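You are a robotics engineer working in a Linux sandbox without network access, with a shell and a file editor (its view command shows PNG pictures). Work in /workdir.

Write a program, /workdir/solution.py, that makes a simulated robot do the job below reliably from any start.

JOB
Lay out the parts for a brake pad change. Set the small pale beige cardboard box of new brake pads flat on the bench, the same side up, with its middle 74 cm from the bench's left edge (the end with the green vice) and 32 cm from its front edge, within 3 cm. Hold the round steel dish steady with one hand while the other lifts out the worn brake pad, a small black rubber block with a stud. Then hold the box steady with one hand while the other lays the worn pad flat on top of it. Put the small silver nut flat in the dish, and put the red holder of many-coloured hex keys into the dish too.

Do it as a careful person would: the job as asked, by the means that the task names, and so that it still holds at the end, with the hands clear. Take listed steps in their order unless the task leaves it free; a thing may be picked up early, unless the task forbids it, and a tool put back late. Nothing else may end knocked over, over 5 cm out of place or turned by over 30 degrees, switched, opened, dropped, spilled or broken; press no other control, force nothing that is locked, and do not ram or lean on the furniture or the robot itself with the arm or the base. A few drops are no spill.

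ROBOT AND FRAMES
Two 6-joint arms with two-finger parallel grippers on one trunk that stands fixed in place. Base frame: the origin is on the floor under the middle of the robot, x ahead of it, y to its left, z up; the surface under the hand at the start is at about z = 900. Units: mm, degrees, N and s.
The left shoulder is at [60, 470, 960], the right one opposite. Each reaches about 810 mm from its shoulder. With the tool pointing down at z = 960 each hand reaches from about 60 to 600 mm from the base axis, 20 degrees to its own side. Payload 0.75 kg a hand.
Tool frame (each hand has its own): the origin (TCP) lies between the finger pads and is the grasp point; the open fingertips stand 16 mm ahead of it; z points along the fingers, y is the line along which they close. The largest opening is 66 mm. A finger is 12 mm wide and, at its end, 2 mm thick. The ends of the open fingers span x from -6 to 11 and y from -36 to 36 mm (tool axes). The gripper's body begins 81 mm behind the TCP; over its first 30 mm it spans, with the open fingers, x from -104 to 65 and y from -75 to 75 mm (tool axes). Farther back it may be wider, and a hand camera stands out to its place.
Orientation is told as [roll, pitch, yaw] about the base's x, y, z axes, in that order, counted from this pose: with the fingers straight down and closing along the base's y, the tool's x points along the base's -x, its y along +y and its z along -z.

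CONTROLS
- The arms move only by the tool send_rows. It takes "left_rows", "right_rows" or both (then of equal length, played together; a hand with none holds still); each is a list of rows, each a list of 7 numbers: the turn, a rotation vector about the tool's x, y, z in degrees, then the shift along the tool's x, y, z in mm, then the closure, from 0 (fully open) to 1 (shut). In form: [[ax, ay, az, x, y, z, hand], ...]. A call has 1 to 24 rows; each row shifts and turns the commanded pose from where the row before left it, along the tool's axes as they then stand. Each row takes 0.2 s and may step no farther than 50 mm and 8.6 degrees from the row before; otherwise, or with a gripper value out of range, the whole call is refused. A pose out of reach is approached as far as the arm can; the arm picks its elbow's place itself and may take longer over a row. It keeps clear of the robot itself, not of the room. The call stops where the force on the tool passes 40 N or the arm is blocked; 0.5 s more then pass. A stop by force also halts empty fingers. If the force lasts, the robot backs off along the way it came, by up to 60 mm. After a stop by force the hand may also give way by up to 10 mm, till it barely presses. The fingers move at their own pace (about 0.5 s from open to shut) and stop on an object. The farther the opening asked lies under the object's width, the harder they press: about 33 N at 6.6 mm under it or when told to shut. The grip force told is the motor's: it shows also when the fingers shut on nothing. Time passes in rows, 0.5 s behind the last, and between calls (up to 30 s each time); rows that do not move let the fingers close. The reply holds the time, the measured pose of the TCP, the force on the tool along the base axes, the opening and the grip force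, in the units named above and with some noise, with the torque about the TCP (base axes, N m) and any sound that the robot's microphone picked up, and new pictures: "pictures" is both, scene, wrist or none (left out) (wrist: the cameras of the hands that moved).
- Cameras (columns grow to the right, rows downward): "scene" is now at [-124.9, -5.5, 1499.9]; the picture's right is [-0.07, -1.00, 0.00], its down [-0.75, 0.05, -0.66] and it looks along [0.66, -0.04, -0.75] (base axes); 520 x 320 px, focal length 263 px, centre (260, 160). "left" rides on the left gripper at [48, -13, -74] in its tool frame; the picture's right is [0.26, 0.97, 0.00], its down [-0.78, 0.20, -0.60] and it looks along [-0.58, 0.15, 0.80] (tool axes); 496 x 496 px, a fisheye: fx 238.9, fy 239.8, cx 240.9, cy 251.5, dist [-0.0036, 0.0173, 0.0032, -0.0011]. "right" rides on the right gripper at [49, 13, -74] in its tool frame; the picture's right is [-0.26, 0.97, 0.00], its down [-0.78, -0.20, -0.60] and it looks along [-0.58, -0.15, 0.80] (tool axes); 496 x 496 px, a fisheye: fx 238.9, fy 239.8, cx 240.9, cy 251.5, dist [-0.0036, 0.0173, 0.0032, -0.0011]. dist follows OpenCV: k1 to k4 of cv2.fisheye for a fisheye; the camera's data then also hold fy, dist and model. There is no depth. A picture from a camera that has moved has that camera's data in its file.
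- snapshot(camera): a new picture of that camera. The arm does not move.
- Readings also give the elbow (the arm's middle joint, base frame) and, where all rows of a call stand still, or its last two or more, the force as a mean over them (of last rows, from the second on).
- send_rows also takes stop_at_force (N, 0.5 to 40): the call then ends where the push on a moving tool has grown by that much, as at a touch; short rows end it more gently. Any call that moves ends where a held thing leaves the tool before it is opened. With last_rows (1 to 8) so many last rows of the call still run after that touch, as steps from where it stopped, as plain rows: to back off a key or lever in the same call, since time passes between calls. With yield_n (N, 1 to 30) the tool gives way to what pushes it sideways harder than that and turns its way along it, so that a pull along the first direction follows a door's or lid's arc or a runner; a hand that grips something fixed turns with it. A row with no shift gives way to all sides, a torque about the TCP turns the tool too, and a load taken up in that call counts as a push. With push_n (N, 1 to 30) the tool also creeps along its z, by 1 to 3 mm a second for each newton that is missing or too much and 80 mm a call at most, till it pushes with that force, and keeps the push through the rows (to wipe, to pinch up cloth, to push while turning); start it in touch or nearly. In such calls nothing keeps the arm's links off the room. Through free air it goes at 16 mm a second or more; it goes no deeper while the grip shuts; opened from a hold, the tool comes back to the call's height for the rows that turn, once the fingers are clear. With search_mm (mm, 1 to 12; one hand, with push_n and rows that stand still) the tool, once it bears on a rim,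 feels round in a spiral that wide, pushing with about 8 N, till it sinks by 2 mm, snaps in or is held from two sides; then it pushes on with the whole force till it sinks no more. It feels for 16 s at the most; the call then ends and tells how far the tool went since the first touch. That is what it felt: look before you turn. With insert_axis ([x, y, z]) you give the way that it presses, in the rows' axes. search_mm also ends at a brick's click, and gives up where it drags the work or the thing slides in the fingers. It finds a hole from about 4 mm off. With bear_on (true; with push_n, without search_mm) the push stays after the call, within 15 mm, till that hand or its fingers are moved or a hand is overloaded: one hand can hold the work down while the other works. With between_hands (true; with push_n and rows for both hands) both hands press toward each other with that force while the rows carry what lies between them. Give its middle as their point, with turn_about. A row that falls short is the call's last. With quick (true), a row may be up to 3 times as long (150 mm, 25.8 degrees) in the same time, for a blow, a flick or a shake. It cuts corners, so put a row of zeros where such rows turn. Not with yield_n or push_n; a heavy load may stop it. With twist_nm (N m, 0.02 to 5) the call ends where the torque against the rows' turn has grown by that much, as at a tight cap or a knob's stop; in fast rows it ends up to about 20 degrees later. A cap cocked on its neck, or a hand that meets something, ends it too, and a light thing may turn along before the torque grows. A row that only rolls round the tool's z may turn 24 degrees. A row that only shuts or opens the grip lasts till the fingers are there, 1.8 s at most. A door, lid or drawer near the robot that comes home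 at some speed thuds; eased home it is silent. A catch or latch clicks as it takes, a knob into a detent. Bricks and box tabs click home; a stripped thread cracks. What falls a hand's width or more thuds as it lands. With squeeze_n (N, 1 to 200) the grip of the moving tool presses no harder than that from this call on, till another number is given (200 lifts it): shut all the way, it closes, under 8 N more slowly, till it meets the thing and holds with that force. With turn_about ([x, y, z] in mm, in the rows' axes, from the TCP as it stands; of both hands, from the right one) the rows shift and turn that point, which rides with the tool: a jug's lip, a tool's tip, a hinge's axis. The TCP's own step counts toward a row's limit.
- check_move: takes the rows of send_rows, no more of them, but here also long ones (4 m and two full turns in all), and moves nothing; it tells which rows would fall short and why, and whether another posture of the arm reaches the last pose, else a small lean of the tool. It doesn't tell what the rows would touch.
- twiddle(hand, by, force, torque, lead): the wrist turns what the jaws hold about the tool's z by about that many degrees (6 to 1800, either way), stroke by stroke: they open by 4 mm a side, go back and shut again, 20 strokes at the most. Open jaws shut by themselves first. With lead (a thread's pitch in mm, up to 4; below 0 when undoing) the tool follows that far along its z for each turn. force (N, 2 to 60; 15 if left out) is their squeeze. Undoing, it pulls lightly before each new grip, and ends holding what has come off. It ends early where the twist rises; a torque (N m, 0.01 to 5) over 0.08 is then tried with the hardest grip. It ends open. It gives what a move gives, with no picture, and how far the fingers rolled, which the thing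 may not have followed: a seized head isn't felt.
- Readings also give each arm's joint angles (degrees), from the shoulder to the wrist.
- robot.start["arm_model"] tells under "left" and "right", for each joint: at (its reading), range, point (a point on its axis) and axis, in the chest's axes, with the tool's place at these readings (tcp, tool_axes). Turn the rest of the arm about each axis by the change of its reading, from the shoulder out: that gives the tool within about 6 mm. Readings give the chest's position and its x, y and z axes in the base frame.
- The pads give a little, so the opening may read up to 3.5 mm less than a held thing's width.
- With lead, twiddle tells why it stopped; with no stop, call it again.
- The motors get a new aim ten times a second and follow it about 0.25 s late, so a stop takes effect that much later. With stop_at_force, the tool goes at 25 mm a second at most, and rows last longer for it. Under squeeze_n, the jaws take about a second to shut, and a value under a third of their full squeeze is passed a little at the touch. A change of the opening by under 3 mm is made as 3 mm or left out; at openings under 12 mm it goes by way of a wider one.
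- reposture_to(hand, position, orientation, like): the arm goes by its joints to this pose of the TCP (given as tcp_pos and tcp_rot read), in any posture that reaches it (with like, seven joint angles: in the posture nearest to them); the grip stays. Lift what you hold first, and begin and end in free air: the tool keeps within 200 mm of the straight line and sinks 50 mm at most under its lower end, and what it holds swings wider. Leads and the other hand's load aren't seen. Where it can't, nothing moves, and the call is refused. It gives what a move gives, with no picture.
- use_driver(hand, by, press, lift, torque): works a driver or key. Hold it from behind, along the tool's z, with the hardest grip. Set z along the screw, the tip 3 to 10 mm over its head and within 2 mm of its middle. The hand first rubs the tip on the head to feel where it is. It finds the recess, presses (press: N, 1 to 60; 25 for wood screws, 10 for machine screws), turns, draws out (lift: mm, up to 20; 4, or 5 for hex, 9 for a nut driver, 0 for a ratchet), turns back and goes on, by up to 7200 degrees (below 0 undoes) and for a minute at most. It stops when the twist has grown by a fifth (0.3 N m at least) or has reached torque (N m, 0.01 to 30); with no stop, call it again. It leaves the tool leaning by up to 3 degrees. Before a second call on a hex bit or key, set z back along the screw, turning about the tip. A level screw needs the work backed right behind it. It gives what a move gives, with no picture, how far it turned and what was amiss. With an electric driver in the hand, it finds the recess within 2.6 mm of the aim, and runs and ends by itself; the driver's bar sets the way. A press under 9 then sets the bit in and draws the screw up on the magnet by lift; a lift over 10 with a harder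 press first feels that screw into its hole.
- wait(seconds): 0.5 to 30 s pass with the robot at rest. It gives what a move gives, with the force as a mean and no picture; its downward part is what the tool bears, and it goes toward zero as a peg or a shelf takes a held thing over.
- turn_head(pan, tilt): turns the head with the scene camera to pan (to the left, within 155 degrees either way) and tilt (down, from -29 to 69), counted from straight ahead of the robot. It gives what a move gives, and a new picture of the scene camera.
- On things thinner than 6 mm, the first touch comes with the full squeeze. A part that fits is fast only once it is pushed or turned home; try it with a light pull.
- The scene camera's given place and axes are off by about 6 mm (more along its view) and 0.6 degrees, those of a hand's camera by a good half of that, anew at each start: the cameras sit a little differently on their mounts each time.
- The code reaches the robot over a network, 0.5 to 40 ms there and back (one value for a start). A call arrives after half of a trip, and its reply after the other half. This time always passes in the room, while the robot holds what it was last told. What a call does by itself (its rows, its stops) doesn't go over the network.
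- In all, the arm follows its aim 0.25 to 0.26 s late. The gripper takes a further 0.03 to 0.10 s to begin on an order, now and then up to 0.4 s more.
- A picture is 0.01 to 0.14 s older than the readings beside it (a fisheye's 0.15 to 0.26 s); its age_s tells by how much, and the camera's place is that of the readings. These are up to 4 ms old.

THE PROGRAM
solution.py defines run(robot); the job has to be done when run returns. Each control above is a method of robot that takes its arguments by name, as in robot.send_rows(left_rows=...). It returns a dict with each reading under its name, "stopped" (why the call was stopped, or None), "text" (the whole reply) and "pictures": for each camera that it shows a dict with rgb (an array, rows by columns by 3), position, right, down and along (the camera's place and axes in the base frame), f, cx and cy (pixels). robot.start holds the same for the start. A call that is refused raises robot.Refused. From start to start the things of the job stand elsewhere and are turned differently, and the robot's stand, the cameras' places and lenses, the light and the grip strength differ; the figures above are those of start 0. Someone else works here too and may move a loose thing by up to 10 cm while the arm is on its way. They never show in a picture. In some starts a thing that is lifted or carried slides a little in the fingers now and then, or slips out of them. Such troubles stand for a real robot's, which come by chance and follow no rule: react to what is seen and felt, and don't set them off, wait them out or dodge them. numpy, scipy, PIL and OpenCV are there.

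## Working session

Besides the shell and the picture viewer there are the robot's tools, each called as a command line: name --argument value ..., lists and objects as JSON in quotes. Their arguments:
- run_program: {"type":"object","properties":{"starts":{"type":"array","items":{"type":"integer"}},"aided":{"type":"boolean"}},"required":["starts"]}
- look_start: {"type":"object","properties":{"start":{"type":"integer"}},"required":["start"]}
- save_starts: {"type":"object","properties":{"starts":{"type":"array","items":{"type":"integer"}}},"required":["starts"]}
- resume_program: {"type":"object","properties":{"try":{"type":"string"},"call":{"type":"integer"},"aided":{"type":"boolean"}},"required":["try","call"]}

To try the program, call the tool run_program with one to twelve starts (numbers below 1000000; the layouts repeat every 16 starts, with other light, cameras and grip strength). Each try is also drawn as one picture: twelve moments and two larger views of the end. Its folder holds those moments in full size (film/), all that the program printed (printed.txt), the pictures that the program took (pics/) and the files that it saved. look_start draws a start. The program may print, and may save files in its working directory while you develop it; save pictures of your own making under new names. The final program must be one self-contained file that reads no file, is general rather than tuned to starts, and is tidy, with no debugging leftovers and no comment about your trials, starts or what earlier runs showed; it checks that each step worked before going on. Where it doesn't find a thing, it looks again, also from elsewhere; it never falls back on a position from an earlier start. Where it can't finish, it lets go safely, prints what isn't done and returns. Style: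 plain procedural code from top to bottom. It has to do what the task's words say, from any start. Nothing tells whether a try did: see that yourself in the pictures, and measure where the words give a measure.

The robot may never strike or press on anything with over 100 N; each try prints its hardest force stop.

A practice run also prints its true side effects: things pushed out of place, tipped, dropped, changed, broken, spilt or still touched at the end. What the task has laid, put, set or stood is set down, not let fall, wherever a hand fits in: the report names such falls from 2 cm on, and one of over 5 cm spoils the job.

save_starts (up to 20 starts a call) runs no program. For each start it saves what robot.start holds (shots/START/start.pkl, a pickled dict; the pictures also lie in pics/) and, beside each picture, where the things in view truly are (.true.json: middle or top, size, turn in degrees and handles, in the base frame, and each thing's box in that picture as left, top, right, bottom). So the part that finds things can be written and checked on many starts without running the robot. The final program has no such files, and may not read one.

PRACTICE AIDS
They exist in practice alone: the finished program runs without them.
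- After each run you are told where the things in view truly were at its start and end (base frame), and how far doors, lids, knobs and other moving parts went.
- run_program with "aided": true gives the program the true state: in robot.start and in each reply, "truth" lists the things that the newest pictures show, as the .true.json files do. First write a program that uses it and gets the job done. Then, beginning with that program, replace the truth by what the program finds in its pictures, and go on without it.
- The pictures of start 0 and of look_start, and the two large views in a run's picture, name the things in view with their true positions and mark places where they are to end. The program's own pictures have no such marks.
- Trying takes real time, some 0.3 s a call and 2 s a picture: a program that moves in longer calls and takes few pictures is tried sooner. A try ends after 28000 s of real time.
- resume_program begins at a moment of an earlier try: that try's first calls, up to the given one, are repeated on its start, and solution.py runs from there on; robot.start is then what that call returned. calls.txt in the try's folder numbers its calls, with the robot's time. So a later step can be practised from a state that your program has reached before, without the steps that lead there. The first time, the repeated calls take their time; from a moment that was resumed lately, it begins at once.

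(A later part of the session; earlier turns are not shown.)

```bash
    base = {"pad": "box", "nut": "dish", "keys": "dish"}.get(kind)
    if base:
        before = w.things[base].place
        update(w, base, view)
        place = place + w.things[base].place - before
    seen = recognise(held_thing(hand), view)
    if seen:
        plan.grip = np.linalg.inv(seen.pose) @ true_pose(hand)
    T = shifted(T, (place - (T @ np.linalg.inv(plan.grip))[:3, 3]) * [1, 1, 0])
    settle(w, hand, within_reach(hand, raised(T, -miss(hand, T)[2] * -1)))
    settle(w, hand, raised(T, 9))
    if not holds(hand, kind):
        return False
    drive(w, hand, [raised(T, -5)], 3, touching=True)
    w.things[kind] = new_thing(kind, *held_thing(hand).place[:2], place[2], held_thing(hand).yaw)
    return holds(hand, kind)


def pick_up(w, kind):
    plan = take_hold(w, kind)
    plan.hand.load = plan
    return plan.hand


def steady(w, kind, work):
    hand = take_hold(w, kind, work).hand
    hand.steadies = kind
    return hand


def check(w, hand, kind):
    """After letting go, see where the thing has come to lie."""
    thing = w.things[kind]
    w.things[kind] = new_thing(kind, *thing.place[:2], thing.place[2], thing.yaw)
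    set_opening(w, hand, FULL_OPENING)
    return update(w, kind, look(w, hand))


# ---------------------------------------------------------------- the job

def place_box(w):
    for _ in range(5):
        hand = pick_up(w, "box")
        set_down(w, hand)
        let_go(w, hand)
        if check(w, hand, "box") and apart(w.things["box"].place, w.goal) < 9:
            return
    raise Trouble("the box does not come to lie at its place")


def waiting_pose(w, hand):
    """Where the right hand can keep the pad, out of the dish, while the left goes over to the box."""
    plan, dish = hand.load, w.things["dish"]
    points = np.concatenate([gripper_points(hand.width), apply(np.linalg.inv(plan.grip), thing_points("pad"))])
    poses = [(grip_pose("pad", dish.place + far * heading(side) + [0, 0, CARRY_HEIGHT], azimuth, plan.tilt, plan.offset),
              abs(side) / 30 + far / 20)
             for side in range(-150, -9, 20) for far in (115, 135) for azimuth in (50, 70, 90)]
    return min(poses, key=lambda each: each[1] + awkwardness(w, hand, each[0], points, ["pad"]))[0]


def move_pad(w):
    left = w.hands["left"]
    for _ in range(5):
        steady(w, "dish", w.things["pad"].pose @ plan_grip(w, "pad").grip)
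        hand = pick_up(w, "pad")
        carry(w, hand, waiting_pose(w, hand))
        let_go(w, left, 34)
        steady(w, "box", plan_set_down(w, hand, "pad", hand.load.tilt, hand.load.offset, targets(w, "pad"))[1])
        set_down(w, hand)
        let_go(w, hand)
        let_go(w, left)
        check(w, hand, "pad")
        return


def put_in_dish(w, kind):
    hand = pick_up(w, kind)
    set_down(w, hand)
    let_go(w, hand)
    check(w, hand, kind)


def run(robot):
    w = SimpleNamespace(robot=robot, hands={name: new_hand(name, robot.start) for name in SIDE}, things={})
    survey(w)
    place_box(w)
    move_pad(w)
    put_in_dish(w, "nut")
    put_in_dish(w, "keys")
    for hand in w.hands.values():
        park(w, hand)
EOF
python3 - <<'EOF'
import re
p='/workdir/dev/parts/10_head.py'
s=open(p).read()
s=s.replace('''# The arms and their''','''RELEASE_GAP, CARRY_HEIGHT, TRAVEL_Z = 16.0, 18.0, 1005.0

# Fingertip places, azimuths and tilts from which the hands survey the bench and search it.
SURVEY = {"left": [((400, 620, 1110), 0, 0), ((410, 380, 1100), 0, 0), ((380, 180, 1100), -20, 0),
                   ((400, 100, 1100), -45, 25)],
          "right": [((410, -380, 1100), 0, 0), ((380, -180, 1100), 20, 0), ((400, -100, 1100), 45, 25)]}
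SEARCH_POSTS = [(x, y, 35, tilt) for x, y, tilt in ((330, 40, 15), (330, 190, 0), (330, 340, 0), (450, 60, 30),
                                                    (470, 190, 15), (470, 340, 0))]

# The arms and their''',1)
s=s.replace('''BENCH_Z = 900.0
''','''GOAL_FROM_LEFT, GOAL_FROM_FRONT = 740.0, 305.0
BENCH_Z = 900.0
''',1)
open(p,'w').write(s)

p='/workdir/dev/parts/30_motion.py'
s=open(p).read()
s=s.replace('''off_place=np.zeros(3), mount=np.zeros(3))''','''off_place=np.zeros(3), load=None, steadies=None)''')
s=s.replace('''def true_pose(hand):''','''def take_all_readings(w, reply):
    for hand in w.hands.values():
        take_readings(hand, reply)


def true_pose(hand):''')
s=s.replace('''        for each in w.hands.values():
            take_readings(each, reply)
        if reply''','''        take_all_readings(w, reply)
        if reply''')
a=s.index('def drive')
s=s[:a]+'''def drive(w, hand, path, step=25.0, touching=False):
    """Move through the poses of `path`, leading each joint by its lag.

    In free air the lags are learnt anew from where the arm came to rest.
    """
    q = turned_at = joints(hand.name, hand.reading)
    lag = wrap(joints(hand.name, hand.command) - q)
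    sense = np.zeros(6)
    commands, last = [hand.command], hand.reading
    for goal in path:
        for last in between(last, as_read(hand, goal), step, max(1.5, step / 5)):
            ahead = joints(hand.name, last)
            moves = abs(wrap(ahead - turned_at)) > LEAST_MOVE
            sense = np.where(moves, np.sign(wrap(ahead - turned_at)), sense)
            turned_at = np.where(moves, ahead, turned_at)
            lag = np.where(sense > 0, hand.lag[1], np.where(sense < 0, hand.lag[-1], lag))
            if len(commands) == 1:
                commands += between(commands[-1], from_joints(hand.name, q + lag), 45, 8)
            commands += between(commands[-1], from_joints(hand.name, ahead + lag), 45, 8)
    rows = []
    for A, B in zip(commands, commands[1:] + commands[-1:]):
        move = np.linalg.inv(A) @ B
        spin = Rotation.from_matrix(move[:3, :3]).as_rotvec(degrees=True)
        rows.append([float(v) for v in (*spin, *move[:3, 3], hand.closure)])
    hand.command = commands[-1]
    done = send(w, hand, rows + rows[-1:] * 2)
    if done and not touching:
        now = joints(hand.name, hand.reading)
        lag = np.clip(wrap(joints(hand.name, hand.command) - now), LAG_DOWN - 0.9, LAG_UP + 0.9)
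        for way in (1, -1):
            moved = (sense == way) & (abs(wrap(now - q)) > 0.15)
            hand.lag[way] = np.where(moved, 0.4 * hand.lag[way] + 0.6 * lag, hand.lag[way])
    return done


def miss(hand, T):
    """How far the fingertips are from their place in the pose T."""
    return apply(true_pose(hand), TIP) - apply(T, TIP)


def settle(w, hand, T):
    """Go to T and correct till the fingertips are there."""
    for attempt in range(6):
        off = miss(hand, T)
        near = np.linalg.norm(off[:2]) < 1.5 + 0.2 * attempt and abs(off[2]) < 2.5 + 0.2 * attempt
        if near and angle_between(true_pose(hand), T) < 2:
            return
        drive(w, hand, [T], 8)


def set_opening(w, hand, width, squeeze=200):
    closure = float(np.clip(1 - width / FULL_OPENING, 0, 1))
    if closure != hand.closure or closure == 1:
        hand.closure = closure
        send(w, hand, [[0, 0, 0, 0, 0, 0, closure]] * 3, squeeze_n=squeeze)
'''
open(p,'w').write(s)
p='/workdir/dev/parts/10_head.py'
s=open(p).read()
s=s.replace('''

class Trouble''','''LEAST_MOVE = np.array([0.08, 0.2, 0.15, 0.3, 0.2, 0.3])


class Trouble''',1)
open(p,'w').write(s)

p='/workdir/dev/parts/40_vision.py'
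s=open(p).read()
a=s.index('def map_bench')
s=s[:a]+'''def map_bench(head_views, hand_views):
    """Give the views their true poses, and hand back those for which that worked."""
    told = {id(view): view.pose for view in head_views + hand_views}
    first = grain_of(head_views[0])
    head_views = head_views[:1] + [view for view in head_views[1:] if locate(view, first, (24, 9))]
    rough = blend([grain_of(view) for view in head_views])
    hand_views = [view for view in hand_views if locate(view, rough, (54, 15, 9))]
    adjust(head_views + hand_views, [told[id(view)] for view in head_views + hand_views])
    return head_views, hand_views


def find_edge(views, angles):
    """The bench's edge whose outward normal is one of `angles`: that angle, and its offset along the normal."""
    wood, weight = blend([(wood, sharp * (sharp > 0.25))
                          for wood, sharp in (from_above(view, [view.wood]) for view in views)])
    points, wood = map_points()[weight > 0], wood[weight > 0]
    found = []
    for angle in angles:
        far = points @ heading(angle)
        cell = ((far - far.min()) / 2).astype(int)
        count = np.bincount(cell)
        share = np.bincount(cell, wood) / (count + 1e-9)
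        drop = (share[:-4] - share[4:]) * np.minimum(count[:-4], count[4:])
        step = np.convolve(drop, [1, 2, 3, 2, 1], "same") / 9
        found.append((step.max(), angle, far.min() + 2 * np.argmax(step) + 5))
    strength, angle, offset = max(found)
    if strength < 30:
        raise Trouble("the bench's edges do not show")
    return angle, offset
'''
s=s.replace('''        rays, places = match_grain(views[a], grains[a], grains[b], 9)
''','''        rays, places = match_grain(views[a], grains[a], grains[b], 9)
        rays, places = (each[::len(rays) // 80 + 1] for each in (rays, places))
''').replace('max_nfev=25','max_nfev=15')
s=s.replace('''def map_points(z=BENCH_Z):''','''@functools.lru_cache(8)
def map_points(z=BENCH_Z):''')
open(p,'w').write(s)
p='/workdir/dev/parts/10_head.py'
s=open(p).read()
s=s.replace('import itertools','import functools\nimport itertools')
open(p,'w').write(s)
EOF
cat > logwrap.py <<'EOF'


import pickle as _pickle, time as _time, traceback as _tb
np.set_printoptions(suppress=True,linewidth=200,precision=1)
_NAME={'box':'brake pad box','dish':'steel parts dish','pad':'worn brake block','nut':'nut','keys':'hex key set'}
_out=open('trace.txt','w'); _depth=[0]; _L=[None]; _truth={}; _views=[]
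def _p(*a): print(f'{len(_L[0].log)-1:4d}','  '*_depth[0],*a,file=_out,flush=True)
class _Log:
    def __init__(s,robot):
        s._r=robot; s.start=robot.start; s.Refused=robot.Refused; s.log=[('start',{},robot.start)]
    def __getattr__(s,n):
        f=getattr(s._r,n)
        def g(**kw):
            r=f(**kw); s.log.append((n,kw,r))
            if r.get('pictures') and r.get('truth'):
                _truth.clear()
                for t in r['truth']: _truth[t['name']]=t
            if r.get('stopped'): _p('!! STOP',n,r['stopped'][:200])
            for l in r['text'].split('\n'):
                if 'as far as' in l or 'sound' in l or 'heard' in l: _p('!!',l[:260])
            return r
        return g
def _desc(t):
    if t is None: return 'None'
    s='%s %.1f %.1f %.1f yaw %.1f'%(t.kind,*t.place,t.yaw); q=_truth.get(_NAME[t.kind])
    if q: s+=' | true %s yaw %s tilt %s z %s'%(q['centre'][:2],q['yaw'],q.get('tilt'),q.get('foot_top_z'))
    return s
def _tip(T):
    z=T[:3,2]; return '%s az %.0f tilt %.0f tw %.0f'%(apply(T,TIP),math.degrees(math.atan2(z[1],z[0])),math.degrees(math.acos(-z[2])),bearing([0,0],T[:2,1])-90)
def _wrap(name,pre=None,post=None):
    if name not in globals(): return
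    f=globals()[name]
    def g(*a,**k):
        if pre: _p(name,pre(*a,**k)); _depth[0]+=1
        n=len(_L[0].log); t=_time.process_time()
        try: r=f(*a,**k)
        finally:
            if pre: _depth[0]-=1
        if post:
            s=post(r,len(_L[0].log)-n,*a,**k); t=_time.process_time()-t
            if s is not None: _p(name,'->',s,'(%.0fs)'%t if t>2.5 else '')
        return r
    globals()[name]=g
_sc=[0]
_wrap('rated',None,lambda r,n,*a:_sc.__setitem__(0,r[0]))
_wrap('recognise',None,lambda r,n,t,*a:'%.2f %s'%(_sc[0],_desc(r) if r else 'no '+_desc(t)))
_wrap('find',None,lambda r,n,w,kind,*a,**k:'%s %s %s'%(kind,np.round([x[0]*100 for x in w.found[:3]]),_desc(r)))
_loc=[0]
_wrap('locate',None,lambda r,n,*a:_loc.__setitem__(0,r))
def _looked(v,n,w,h):
    _views.append((len(_L[0].log)-1,h.name,v.pose,h.mount,h.width,dict(w.things),dict(_truth)))
    return '%s %s off %s %s tip %s'%(h.name,'' if _loc[0] else 'NOT LOCATED',h.off_place,Rotation.from_matrix(h.off_axes).as_rotvec(degrees=True),apply(true_pose(h),TIP))
_wrap('look',None,_looked)
_wrap('settle',None,lambda r,n,w,h,T:'%d calls miss %s stretch %.0f'%(n,miss(h,T),stretch(h.name,T)))
_wrap('drive',None,lambda r,n,w,h,path,*a,**k:'touch miss %s F %s'%(miss(h,path[-1]),_L[0].log[-1][2][h.name+'_contact_force']) if k.get('touching') else None)
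_wrap('set_opening',None,lambda r,n,w,h,width,*a:'%s %.0f: %.1f force %s'%(h.name,width,h.width,_L[0].log[-1][2].get(h.name+'_grip_force')) if n else None)
for _n in ('plan_grip','plan_hold'): _wrap(_n,None,lambda r,n,w,kind,*a:'%s %s cost %.1f %s offset %s'%(kind,r.hand.name,r.cost,_tip(w.things[kind].pose@r.grip),getattr(r,'offset','')))
_wrap('carry',lambda w,h,T:_tip(T),lambda r,n,w,h,T:'%s width %.1f tip %s'%(r,h.width,apply(true_pose(h),TIP)))
_wrap('map_bench',None,lambda r,n,*a:'%d %d'%(len(r[0]),len(r[1])))
_wrap('find_edge',None,lambda r,n,*a:np.array(r))
_wrap('survey',lambda w:'',lambda r,n,w:'goal %s'%w.goal)
_wrap('close_in',lambda w,p:p.kind,lambda r,n,*a:None if r else 'False')
_wrap('set_down',lambda w,h,*a:h.load.kind,lambda r,n,*a:r)
_wrap('let_go',lambda w,h,*a:h.name)
_wrap('search',lambda w,k,*a:k)
_wrap('check',lambda w,h,k,*a:k,lambda r,n,*a:r)
_w=[None]
_wrap('take_all_readings',None,lambda r,n,w,*a:_w.__setitem__(0,w))
_run=run
def run(robot):
    L=_L[0]=_Log(robot)
    try: _run(L)
    except BaseException: _p(_tb.format_exc()); raise
    finally:
        _pickle.dump(L.log,open('log.pkl','wb'))
        w=_w[0]; _pickle.dump((_views,getattr(w,'grain',None),getattr(w,'inward',None),getattr(w,'front',None)),open('views.pkl','wb'))
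        _out.close()
EOF
cat > build.sh <<'EOF'
cd /workdir/dev; if [ "$1" = final ]; then cat parts/*.py > ../solution.py; else cat parts/*.py logwrap.py > ../solution.py; fi; python3 -m py_compile ../solution.py && wc -l ../solution.py
EOF
sh build.sh
cat > d1.py <<'EOF'
from lib import *
import json,time
NAME={'box':'brake pad box','dish':'steel parts dish','pad':'worn brake block','nut':'nut','keys':'hex key set'}
def world(s):
    T={}
    for q in (s,s+16):
      for c in ('scene','left','right'):
        for t in json.load(open(f'../shots/{q}/pics/000_{c}.true.json'))['things']: T[t['name']]=t
    w=SimpleNamespace(hands={n:SimpleNamespace(name=n) for n in SIDE},things={},inward=np.array([1.,0,0]),front=250)
    d=T[NAME['dish']]['centre']
    for k in ('box','dish','nut','keys'): t=T[NAME[k]]; w.things[k]=new_thing(k,*t['centre'][:2],900.,0 if k in STEEL else t['yaw'])
    w.things['pad']=new_thing('pad',*d[:2],914.,-90); w.goal=np.array([555,d[1]+80,900.])
    return w
def tip(h,T):
    z=T[:3,2]; return 'az%.0f t%.0f s%.0f'%(math.degrees(math.atan2(z[1],z[0])),math.degrees(math.acos(-z[2])),stretch(h.name,T))
if __name__=='__main__':
  for s in range(16):
    w=world(s); out=[s]; t0=time.time()
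    for k in ('box','pad','nut','keys'):
        p=plan_grip(w,k); G=w.things[k].pose@p.grip
        if k=='pad': h=plan_hold(w,'dish',G); out.append('| hold %.0f %s'%(h.cost,tip(h.hand,w.things['dish'].pose@h.grip)))
        c,T,pl=plan_set_down(w,p.hand,k,p.tilt,p.offset,targets(w,k))
        out.append('| %s %s %.0f o%d %s > %s'%(k,p.hand.name[0],p.cost,p.offset,tip(p.hand,G),tip(p.hand,T)))
        if k=='pad': h=plan_hold(w,'box',T); out.append('| hold %.0f %s'%(h.cost,tip(h.hand,w.things['box'].pose@h.grip)))
        Q=T@np.linalg.inv(p.grip); w.things[k]=new_thing(k,*pl,bearing([0,0],Q[:2,0]))
    print(*out,round(time.time()-t0),flush=True)
EOF
python3 d1.py 2>&1 | tail -20
```

```text
1246 ../solution.py
0 | box l 4 o0 az-90 t40 s369 > az-80 t40 s560 | hold 26 az-90 t25 s518 | pad r 29 o17 az90 t29 s511 > az50 t41 s578 | hold 2 az-80 t49 s516 | nut l 3 o0 az-30 t30 s453 > az-60 t30 s564 | keys r 5 o8 az77 t20 s484 > az10 t20 s546 1
1 | box l 4 o0 az-90 t40 s376 > az-80 t40 s560 | hold 26 az-90 t25 s518 | pad r 29 o17 az90 t29 s511 > az50 t41 s578 | hold 2 az-80 t49 s516 | nut l 3 o0 az-60 t30 s316 > az-60 t30 s564 | keys r 4 o8 az106 t20 s526 > az5 t20 s551 1
2 | box l 4 o0 az-90 t40 s405 > az-80 t40 s560 | hold 26 az-90 t25 s518 | pad r 29 o17 az90 t29 s511 > az50 t41 s578 | hold 2 az-80 t49 s516 | nut l 3 o0 az-60 t30 s362 > az-60 t30 s564 | keys r 3 o8 az36 t20 s479 > az5 t20 s551 2
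3 | box l 4 o0 az-90 t40 s393 > az-80 t40 s560 | hold 26 az-90 t25 s518 | pad r 29 o17 az90 t29 s511 > az50 t41 s578 | hold 2 az-80 t49 s516 | nut l 3 o0 az-60 t30 s361 > az-60 t30 s564 | keys r 8 o0 az0 t15 s547 > az0 t15 s572 1
4 | box l 4 o0 az-90 t40 s458 > az-80 t40 s560 | hold 26 az-90 t25 s518 | pad r 29 o17 az90 t29 s511 > az50 t41 s578 | hold 2 az-80 t49 s516 | nut l 3 o0 az-60 t30 s293 > az-60 t30 s564 | keys r 4 o8 az115 t20 s555 > az5 t20 s551 2
5 | box l 4 o0 az-90 t40 s471 > az-80 t40 s560 | hold 26 az-90 t25 s518 | pad r 29 o17 az90 t29 s511 > az50 t41 s578 | hold 2 az-80 t49 s516 | nut l 3 o0 az-60 t30 s347 > az-60 t30 s564 | keys r 4 o8 az102 t20 s508 > az5 t20 s551 2
6 | box l 4 o0 az-90 t40 s411 > az-80 t40 s560 | hold 26 az-90 t25 s518 | pad r 29 o17 az90 t29 s511 > az50 t41 s578 | hold 2 az-80 t49 s516 | nut l 3 o0 az-45 t30 s330 > az-60 t30 s564 | keys r 4 o8 az-16 t20 s483 > az10 t20 s546 1
7 | box l 4 o0 az-90 t40 s410 > az-80 t40 s560 | hold 26 az-90 t25 s518 | pad r 29 o17 az90 t29 s511 > az50 t41 s578 | hold 2 az-80 t49 s516 | nut l 3 o0 az-45 t30 s414 > az-60 t30 s564 | keys r 4 o8 az58 t20 s475 > az10 t20 s546 1
8 | box l 8 o10 az-90 t45 s445 > az-60 t45 s567 | hold 42 az-80 t25 s572 | pad r 14 o17 az90 t26 s459 > az45 t26 s571 | hold 19 az-60 t49 s528 | nut r 3 o0 az30 t20 s543 > az120 t20 s521 | keys r 4 o8 az81 t20 s532 > az50 t20 s456 1
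9 | box l 4 o0 az-90 t40 s424 > az-80 t40 s560 | hold 26 az-90 t25 s518 | pad r 29 o17 az90 t29 s511 > az50 t41 s578 | hold 2 az-80 t49 s516 | nut l 3 o0 az-45 t30 s317 > az-60 t30 s564 | keys r 4 o8 az-49 t20 s503 > az10 t20 s546 1
10 | box l 4 o0 az-90 t40 s395 > az-80 t40 s560 | hold 26 az-90 t25 s518 | pad r 29 o17 az90 t29 s511 > az50 t41 s578 | hold 2 az-80 t49 s516 | nut l 3 o0 az-45 t30 s430 > az-60 t30 s564 | keys r 4 o8 az99 t20 s519 > az10 t20 s546 1
11 | box l 4 o0 az-90 t40 s458 > az-80 t40 s560 | hold 26 az-90 t25 s518 | pad r 29 o17 az90 t29 s511 > az50 t41 s578 | hold 2 az-80 t49 s516 | nut l 3 o0 az-45 t30 s319 > az-60 t30 s564 | keys r 8 o0 az0 t10 s561 > az60 t10 s571 1
12 | box l 4 o0 az-90 t40 s417 > az-80 t40 s560 | hold 26 az-90 t25 s518 | pad r 29 o17 az90 t29 s511 > az50 t41 s578 | hold 2 az-80 t49 s516 | nut l 3 o0 az-30 t30 s408 > az-60 t30 s564 | keys r 4 o8 az64 t20 s490 > az10 t20 s546 1
13 | box l 4 o0 az-90 t40 s408 > az-80 t40 s560 | hold 26 az-90 t25 s518 | pad r 29 o17 az90 t29 s511 > az50 t41 s578 | hold 2 az-80 t49 s516 | nut l 3 o0 az-45 t30 s429 > az-60 t30 s564 | keys r 8 o0 az0 t10 s561 > az60 t10 s571 1
14 | box l 3 o0 az-90 t35 s467 > az-90 t35 s565 | hold 16 az-90 t25 s488 | pad r 45 o17 az90 t32 s536 > az50 t44 s594 | hold 1 az-90 t45 s535 | nut l 3 o0 az-60 t20 s450 > az-60 t20 s562 | keys r 15 o0 az0 t20 s566 > az55 t20 s571 1
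15 | box l 4 o0 az-90 t40 s363 > az-80 t40 s560 | hold 26 az-90 t25 s518 | pad r 29 o17 az90 t29 s511 > az50 t41 s578 | hold 2 az-80 t49 s516 | nut l 3 o0 az-30 t30 s469 > az-60 t30 s564 | keys r 7 o0 az0 t10 s561 > az60 t10 s571 1
```

```bash
cd /workdir/dev; ls -la . parts; wc -l parts/*; cat build.sh
```

```text
.:
total 1156
drwxr-xr-x 3 agent agent    4096 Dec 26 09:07 .
drwxr-xr-x 8 agent agent    4096 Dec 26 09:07 ..
-rw-r--r-- 1 agent agent     882 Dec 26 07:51 a1.py
-rw-r--r-- 1 agent agent     886 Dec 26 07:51 a2.py
-rw-r--r-- 1 agent agent     565 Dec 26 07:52 a3.py
-rw-r--r-- 1 agent agent     752 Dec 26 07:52 a4.py
-rw-r--r-- 1 agent agent    1112 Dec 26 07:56 a5.py
-rw-r--r-- 1 agent agent    1830 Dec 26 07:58 a6.py
-rw-r--r-- 1 agent agent     906 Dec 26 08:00 a7.py
-rw-r--r-- 1 agent agent    3178 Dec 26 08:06 a8.py
-rw-r--r-- 1 agent agent    1194 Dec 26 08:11 a9.py
-rw-r--r-- 1 agent agent     862 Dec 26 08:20 b1.py
-rw-r--r-- 1 agent agent     517 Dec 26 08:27 b2.py
-rw-r--r-- 1 agent agent    2319 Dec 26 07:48 base.py
-rw-r--r-- 1 agent agent     190 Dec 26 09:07 build.sh
-rw-r--r-- 1 agent agent    1338 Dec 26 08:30 c1.py
-rw-r--r-- 1 agent agent    1416 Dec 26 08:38 c2.py
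-rw-r--r-- 1 agent agent     612 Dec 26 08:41 c3.py
-rw-r--r-- 1 agent agent    1050 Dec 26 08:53 c4.py
-rw-r--r-- 1 agent agent    1073 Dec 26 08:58 c5.py
-rw-r--r-- 1 agent agent    1607 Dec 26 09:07 d1.py
-rw-r--r-- 1 agent agent    1232 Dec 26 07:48 e1.py
-rw-r--r-- 1 agent agent     913 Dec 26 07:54 e2.py
-rw-r--r-- 1 agent agent    1302 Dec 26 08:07 e3.py
-rw-r--r-- 1 agent agent    1805 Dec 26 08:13 e4.py
-rw-r--r-- 1 agent agent    1437 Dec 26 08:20 e5.py
-rw-r--r-- 1 agent agent 1040896 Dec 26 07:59 hull.npz
-rw-r--r-- 1 agent agent     279 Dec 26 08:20 lib.py
-rw-r--r-- 1 agent agent    4158 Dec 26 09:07 logwrap.py
-rw-r--r-- 1 agent agent     562 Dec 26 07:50 mont.py
drwxr-xr-x 2 agent agent    4096 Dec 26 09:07 parts
-rw-r--r-- 1 agent agent     203 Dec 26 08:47 runfind.sh
-rw-r--r-- 1 agent agent    1651 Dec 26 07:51 vis0.py
-rw-r--r-- 1 agent agent    2807 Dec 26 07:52 vis1.py

parts:
total 68
drwxr-xr-x 2 agent agent  4096 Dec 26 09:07 .
drwxr-xr-x 3 agent agent  4096 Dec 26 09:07 ..
-rw-r--r-- 1 agent agent  3848 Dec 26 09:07 10_head.py
-rw-r--r-- 1 agent agent  2828 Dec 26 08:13 20_geom.py
-rw-r--r-- 1 agent agent  3939 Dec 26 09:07 30_motion.py
-rw-r--r-- 1 agent agent 11228 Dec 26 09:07 40_vision.py
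-rw-r--r-- 1 agent agent  9843 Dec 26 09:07 50_find.py
-rw-r--r-- 1 agent agent  9712 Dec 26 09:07 60_plan.py
-rw-r--r-- 1 agent agent 11315 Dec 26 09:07 70_steps.py
   77 parts/10_head.py
   81 parts/20_geom.py
   98 parts/30_motion.py
  234 parts/40_vision.py
  193 parts/50_find.py
  191 parts/60_plan.py
  295 parts/70_steps.py
 1169 total
cd /workdir/dev; if [ "$1" = final ]; then cat parts/*.py > ../solution.py; else cat parts/*.py logwrap.py > ../solution.py; fi; python3 -m py_compile ../solution.py && wc -l ../solution.py
```

```bash
cd /workdir/dev; cat parts/10_head.py parts/20_geom.py parts/30_motion.py
```

```text
"""Lay out the parts for a brake pad change.

The bench's grain is mapped first. Every picture of a hand camera is matched
against that map, which tells where the hand truly is, and shapes of known size
are fitted to the pictures to tell where the parts are.

Units are mm and degrees, poses are 4 x 4 matrices in the base frame, and `w`
holds all that is known about the robot and the bench.
"""
import functools
import itertools
import math
from types import SimpleNamespace

import cv2
import numpy as np
from scipy.ndimage import map_coordinates
from scipy.optimize import least_squares, minimize
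from scipy.spatial import cKDTree
from scipy.spatial.transform import Rotation

GOAL_FROM_LEFT, GOAL_FROM_FRONT = 740.0, 305.0
BENCH_Z = 900.0
MAP_CORNER, MAP_SHAPE, MAP_STEP = np.array([150.0, -690.0]), (420, 1120), 1.5

WORK_DEPTH = 690.0

# Length, width and height of the things.
SIZE = {"box": (110.0, 50.0, 32.0), "dish": (149.0, 149.0, 42.0), "pad": (55.0, 12.0, 10.0),
        "nut": (17.0, 17.0, 8.0), "keys": (105.0, 36.0, 28.0)}
STEEL = ("dish", "nut")
DISH_FLOOR, DISH_FLOOR_RADIUS = 14.0, 60.0
# The levels above the bench on which each may lie, and how well its silhouette has to stand out.
LEVELS = {"box": [0], "dish": [0], "pad": [14, 0, 32], "nut": [0], "keys": [0, 14]}
LEAST_LIKENESS = {"box": 0.55, "dish": 0.45, "pad": 0.55, "nut": 0.5, "keys": 0.42}
SURE_LIKENESS = {"box": 0.7, "dish": 0.55, "pad": 0.62, "nut": 0.55, "keys": 0.62}

# How each is taken: the fingertips' height above its underside, the opening, the squeeze (N),
# the tilts of the hand and the distances from its middle that will do.
GRIP = {"box": (11.0, 66.0, 20, range(15, 50, 5), (0, 10, 20)),
        "pad": (0.5, 30.0, 200, range(20, 46, 3), (17,)),
        "nut": (0.3, 36.0, 200, range(0, 45, 10), (0,)),
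        "keys": (9.0, 58.0, 200, range(0, 40, 5), (0, 8))}

RELEASE_GAP, CARRY_HEIGHT, TRAVEL_Z = 16.0, 18.0, 1005.0

# Fingertip places, azimuths and tilts from which the hands survey the bench and search it.
SURVEY = {"left": [((400, 620, 1110), 0, 0), ((410, 380, 1100), 0, 0), ((380, 180, 1100), -20, 0),
                   ((400, 100, 1100), -45, 25)],
          "right": [((410, -380, 1100), 0, 0), ((380, -180, 1100), 20, 0), ((400, -100, 1100), 45, 25)]}
SEARCH_POSTS = [(x, y, 35, tilt) for x, y, tilt in ((330, 40, 15), (330, 190, 0), (330, 340, 0), (450, 60, 30),
                                                    (470, 190, 15), (470, 340, 0))]

# The arms and their grippers.
SHOULDER = {"left": np.array([60.0, 470.0, 960.0]), "right": np.array([60.0, -470.0, 960.0])}
SIDE = {"left": 1, "right": -1}
UPPER_ARM, FOREARM, WRIST_TO_TCP = 305.8, 300.0, 199.7
FULL_OPENING = 66.0
TIP = np.array([3.4, 0.0, 16.0])
# Corners of one finger, counted from its gripping face, and the edges of its tip when fully open.
FINGER = np.array([(x, y, z) for xs, ys, z in (((-1, 8), (0, 4.6), 16), ((-28, 32), (0, 30), -45))
                   for x in xs for y in ys])
FINGERTIP_EDGES = np.array([[(7.9, 37.6, 16), (12.7, 46.1, -6)], [(-1.1, 33, 16), (7.9, 33, 16)],
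                            [(-9.1, 35.1, -6), (-1.1, 33, 16)]])
# The x, y and z ranges of the gripper's carriage, rail, body, two cameras and wrist.
GRIPPER_BLOCKS = [((-22, 22), (-45, 45), (-72, -50)), ((-25, 25), (-76, 76), (-97, -72)),
                  ((-60, 25), (-24, 24), (-135, -97)), ((40, 65), (-23, 23), (-95, -70)),
                  ((-112, -60), (-22, 22), (-135, -98)), ((-33, 33), (-33, 33), (-230, -135))]
LONGEST_STRETCH = 596.0
# How far each joint trails its command when driven up and when driven down.
LAG_UP = np.array([0.15, 1.4, 0.25, 0.15, 0.3, 0.2])
LAG_DOWN = np.array([-0.15, -0.7, -0.7, -0.15, -0.3, -0.2])
LEAST_MOVE = np.array([0.08, 0.2, 0.15, 0.3, 0.2, 0.3])


class Trouble(Exception):
    """A step did not work out; the text says why."""


# ---------------------------------------------------------------- poses

def pose(axes, place):
    T = np.eye(4)
    T[:3, :3], T[:3, 3] = axes, place
    return T


def turn(order, *angles):
    return Rotation.from_euler(order, angles[0] if len(angles) == 1 else angles, degrees=True).as_matrix()


def apply(T, points):
    return np.asarray(points, float) @ T[:3, :3].T + T[:3, 3]


def shifted(T, by):
    return pose(T[:3, :3], T[:3, 3] + by)


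def raised(T, by):
    return shifted(T, [0, 0, by])


def wrap(angle, period=360.0):
    return (angle + period / 2) % period - period / 2


def heading(angle):
    return np.array([math.cos(math.radians(angle)), math.sin(math.radians(angle)), 0.0])


def bearing(start, end):
    return math.degrees(math.atan2(end[1] - start[1], end[0] - start[0]))


def apart(a, b):
    return math.hypot(a[0] - b[0], a[1] - b[1])


def angle_between(A, B):
    return math.degrees(Rotation.from_matrix(A[:3, :3].T @ B[:3, :3]).magnitude())


def between(A, B, step, turn_step):
    """Poses on the straight way from A (left out) to B."""
    spin = Rotation.from_matrix(A[:3, :3].T @ B[:3, :3]).as_rotvec()
    way = B[:3, 3] - A[:3, 3]
    n = max(1, math.ceil(np.linalg.norm(way) / step), math.ceil(angle_between(A, B) / turn_step))
    return [pose(A[:3, :3] @ Rotation.from_rotvec(spin * k / n).as_matrix(), A[:3, 3] + way * k / n)
            for k in range(1, n + 1)]


def hand_pose(tip, azimuth=0.0, tilt=0.0, roll=0.0):
    """The tool with its fingertips at `tip`, tilted from straight down toward `azimuth`."""
    axes = turn("ZY", azimuth, -tilt) @ np.diag([-1.0, 1.0, -1.0]) @ turn("z", roll)
    return pose(axes, np.asarray(tip, float) - axes @ TIP)


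def stretch(name, T):
    """Distance from the shoulder to the wrist."""
    return np.linalg.norm(T[:3, 3] - WRIST_TO_TCP * T[:3, 2] - SHOULDER[name])


def joints(name, T):
    """Base, shoulder, elbow and the three wrist angles that give the pose T."""
    x, y, z = T[:3, 3] - WRIST_TO_TCP * T[:3, 2] - SHOULDER[name]
    far = min(math.hypot(x, y, z), UPPER_ARM + FOREARM - 3)
    base, rise = math.degrees(math.atan2(y, x)), math.degrees(math.atan2(z, math.hypot(x, y)))
    upper = rise + math.degrees(math.acos((UPPER_ARM**2 + far**2 - FOREARM**2) / (2 * UPPER_ARM * far)))
    lower = rise - math.degrees(math.acos((FOREARM**2 + far**2 - UPPER_ARM**2) / (2 * FOREARM * far)))
    wrist = Rotation.from_matrix(turn("ZY", base, 90 - lower).T @ T[:3, :3]).as_euler("ZYZ", degrees=True)
    return np.array([base, upper, upper - lower, *wrist])


def from_joints(name, q):
    upper, lower = turn("ZY", q[0], 90 - q[1]), turn("ZY", q[0], 90 - q[1] + q[2])
    axes = lower @ turn("ZYZ", *q[3:])
    return pose(axes, SHOULDER[name] + UPPER_ARM * upper[:, 2] + FOREARM * lower[:, 2] + WRIST_TO_TCP * axes[:, 2])


# ---------------------------------------------------------------- moving the arms

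def new_hand(name, reply):
    hand = SimpleNamespace(name=name, closure=0.0, lag={1: LAG_UP.copy(), -1: LAG_DOWN.copy()},
                           off_axes=np.eye(3), off_place=np.zeros(3), load=None, steadies=None)
    take_readings(hand, reply)
    hand.command = hand.reading
    return hand


def take_readings(hand, reply):
    axes = turn("xyz", *reply[hand.name + "_tcp_rot"]) @ np.diag([-1.0, 1.0, -1.0])
    hand.reading = pose(axes, reply[hand.name + "_tcp_pos"])
    hand.width = reply[hand.name + "_width"]


def take_all_readings(w, reply):
    for hand in w.hands.values():
        take_readings(hand, reply)


def true_pose(hand):
    return pose(hand.reading[:3, :3] @ hand.off_axes, hand.reading[:3, 3] + hand.off_place)


def as_read(hand, T):
    """What the readings will say when the tool truly is at T."""
    return pose(T[:3, :3] @ hand.off_axes.T, T[:3, 3] - hand.off_place)


def send(w, hand, rows, **options):
    """Play rows. True if the arm took them all as they were meant."""
    for first in range(0, len(rows), 24):
        reply = w.robot.send_rows(**{hand.name + "_rows": rows[first:first + 24]}, **options)
        take_all_readings(w, reply)
        if reply["stopped"] or "as far as the arm can" in reply["text"]:
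            hand.command = hand.reading
            return False
    return True


def drive(w, hand, path, step=25.0, touching=False):
    """Move through the poses of `path`, leading each joint by its lag.

    In free air the lags are learnt anew from where the arm came to rest.
    """
    q = turned_at = joints(hand.name, hand.reading)
    lag = wrap(joints(hand.name, hand.command) - q)
    sense = np.zeros(6)
    commands, last = [hand.command], hand.reading
    for goal in path:
        for last in between(last, as_read(hand, goal), step, max(1.5, step / 5)):
            ahead = joints(hand.name, last)
            moves = abs(wrap(ahead - turned_at)) > LEAST_MOVE
            sense = np.where(moves, np.sign(wrap(ahead - turned_at)), sense)
            turned_at = np.where(moves, ahead, turned_at)
            lag = np.where(sense > 0, hand.lag[1], np.where(sense < 0, hand.lag[-1], lag))
            if len(commands) == 1:
                commands += between(commands[-1], from_joints(hand.name, q + lag), 45, 8)
            commands += between(commands[-1], from_joints(hand.name, ahead + lag), 45, 8)
    rows = []
    for A, B in zip(commands, commands[1:] + commands[-1:]):
        move = np.linalg.inv(A) @ B
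        spin = Rotation.from_matrix(move[:3, :3]).as_rotvec(degrees=True)
        rows.append([float(v) for v in (*spin, *move[:3, 3], hand.closure)])
    hand.command = commands[-1]
    done = send(w, hand, rows + rows[-1:] * 2)
    if done and not touching:
        now = joints(hand.name, hand.reading)
        lag = np.clip(wrap(joints(hand.name, hand.command) - now), LAG_DOWN - 0.9, LAG_UP + 0.9)
        for way in (1, -1):
            moved = (sense == way) & (abs(wrap(now - q)) > 0.15)
            hand.lag[way] = np.where(moved, 0.4 * hand.lag[way] + 0.6 * lag, hand.lag[way])
    return done


def miss(hand, T):
    """How far the fingertips are from their place in the pose T."""
    return apply(true_pose(hand), TIP) - apply(T, TIP)


def settle(w, hand, T):
    """Go to T and correct till the fingertips are there."""
    for attempt in range(6):
        off = miss(hand, T)
        near = np.linalg.norm(off[:2]) < 1.5 + 0.2 * attempt and abs(off[2]) < 2.5 + 0.2 * attempt
        if near and angle_between(true_pose(hand), T) < 2:
            return
        drive(w, hand, [T], 8)


def set_opening(w, hand, width, squeeze=200):
    closure = float(np.clip(1 - width / FULL_OPENING, 0, 1))
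    if closure != hand.closure or closure == 1:
        hand.closure = closure
        send(w, hand, [[0, 0, 0, 0, 0, 0, closure]] * 3, squeeze_n=squeeze)
```

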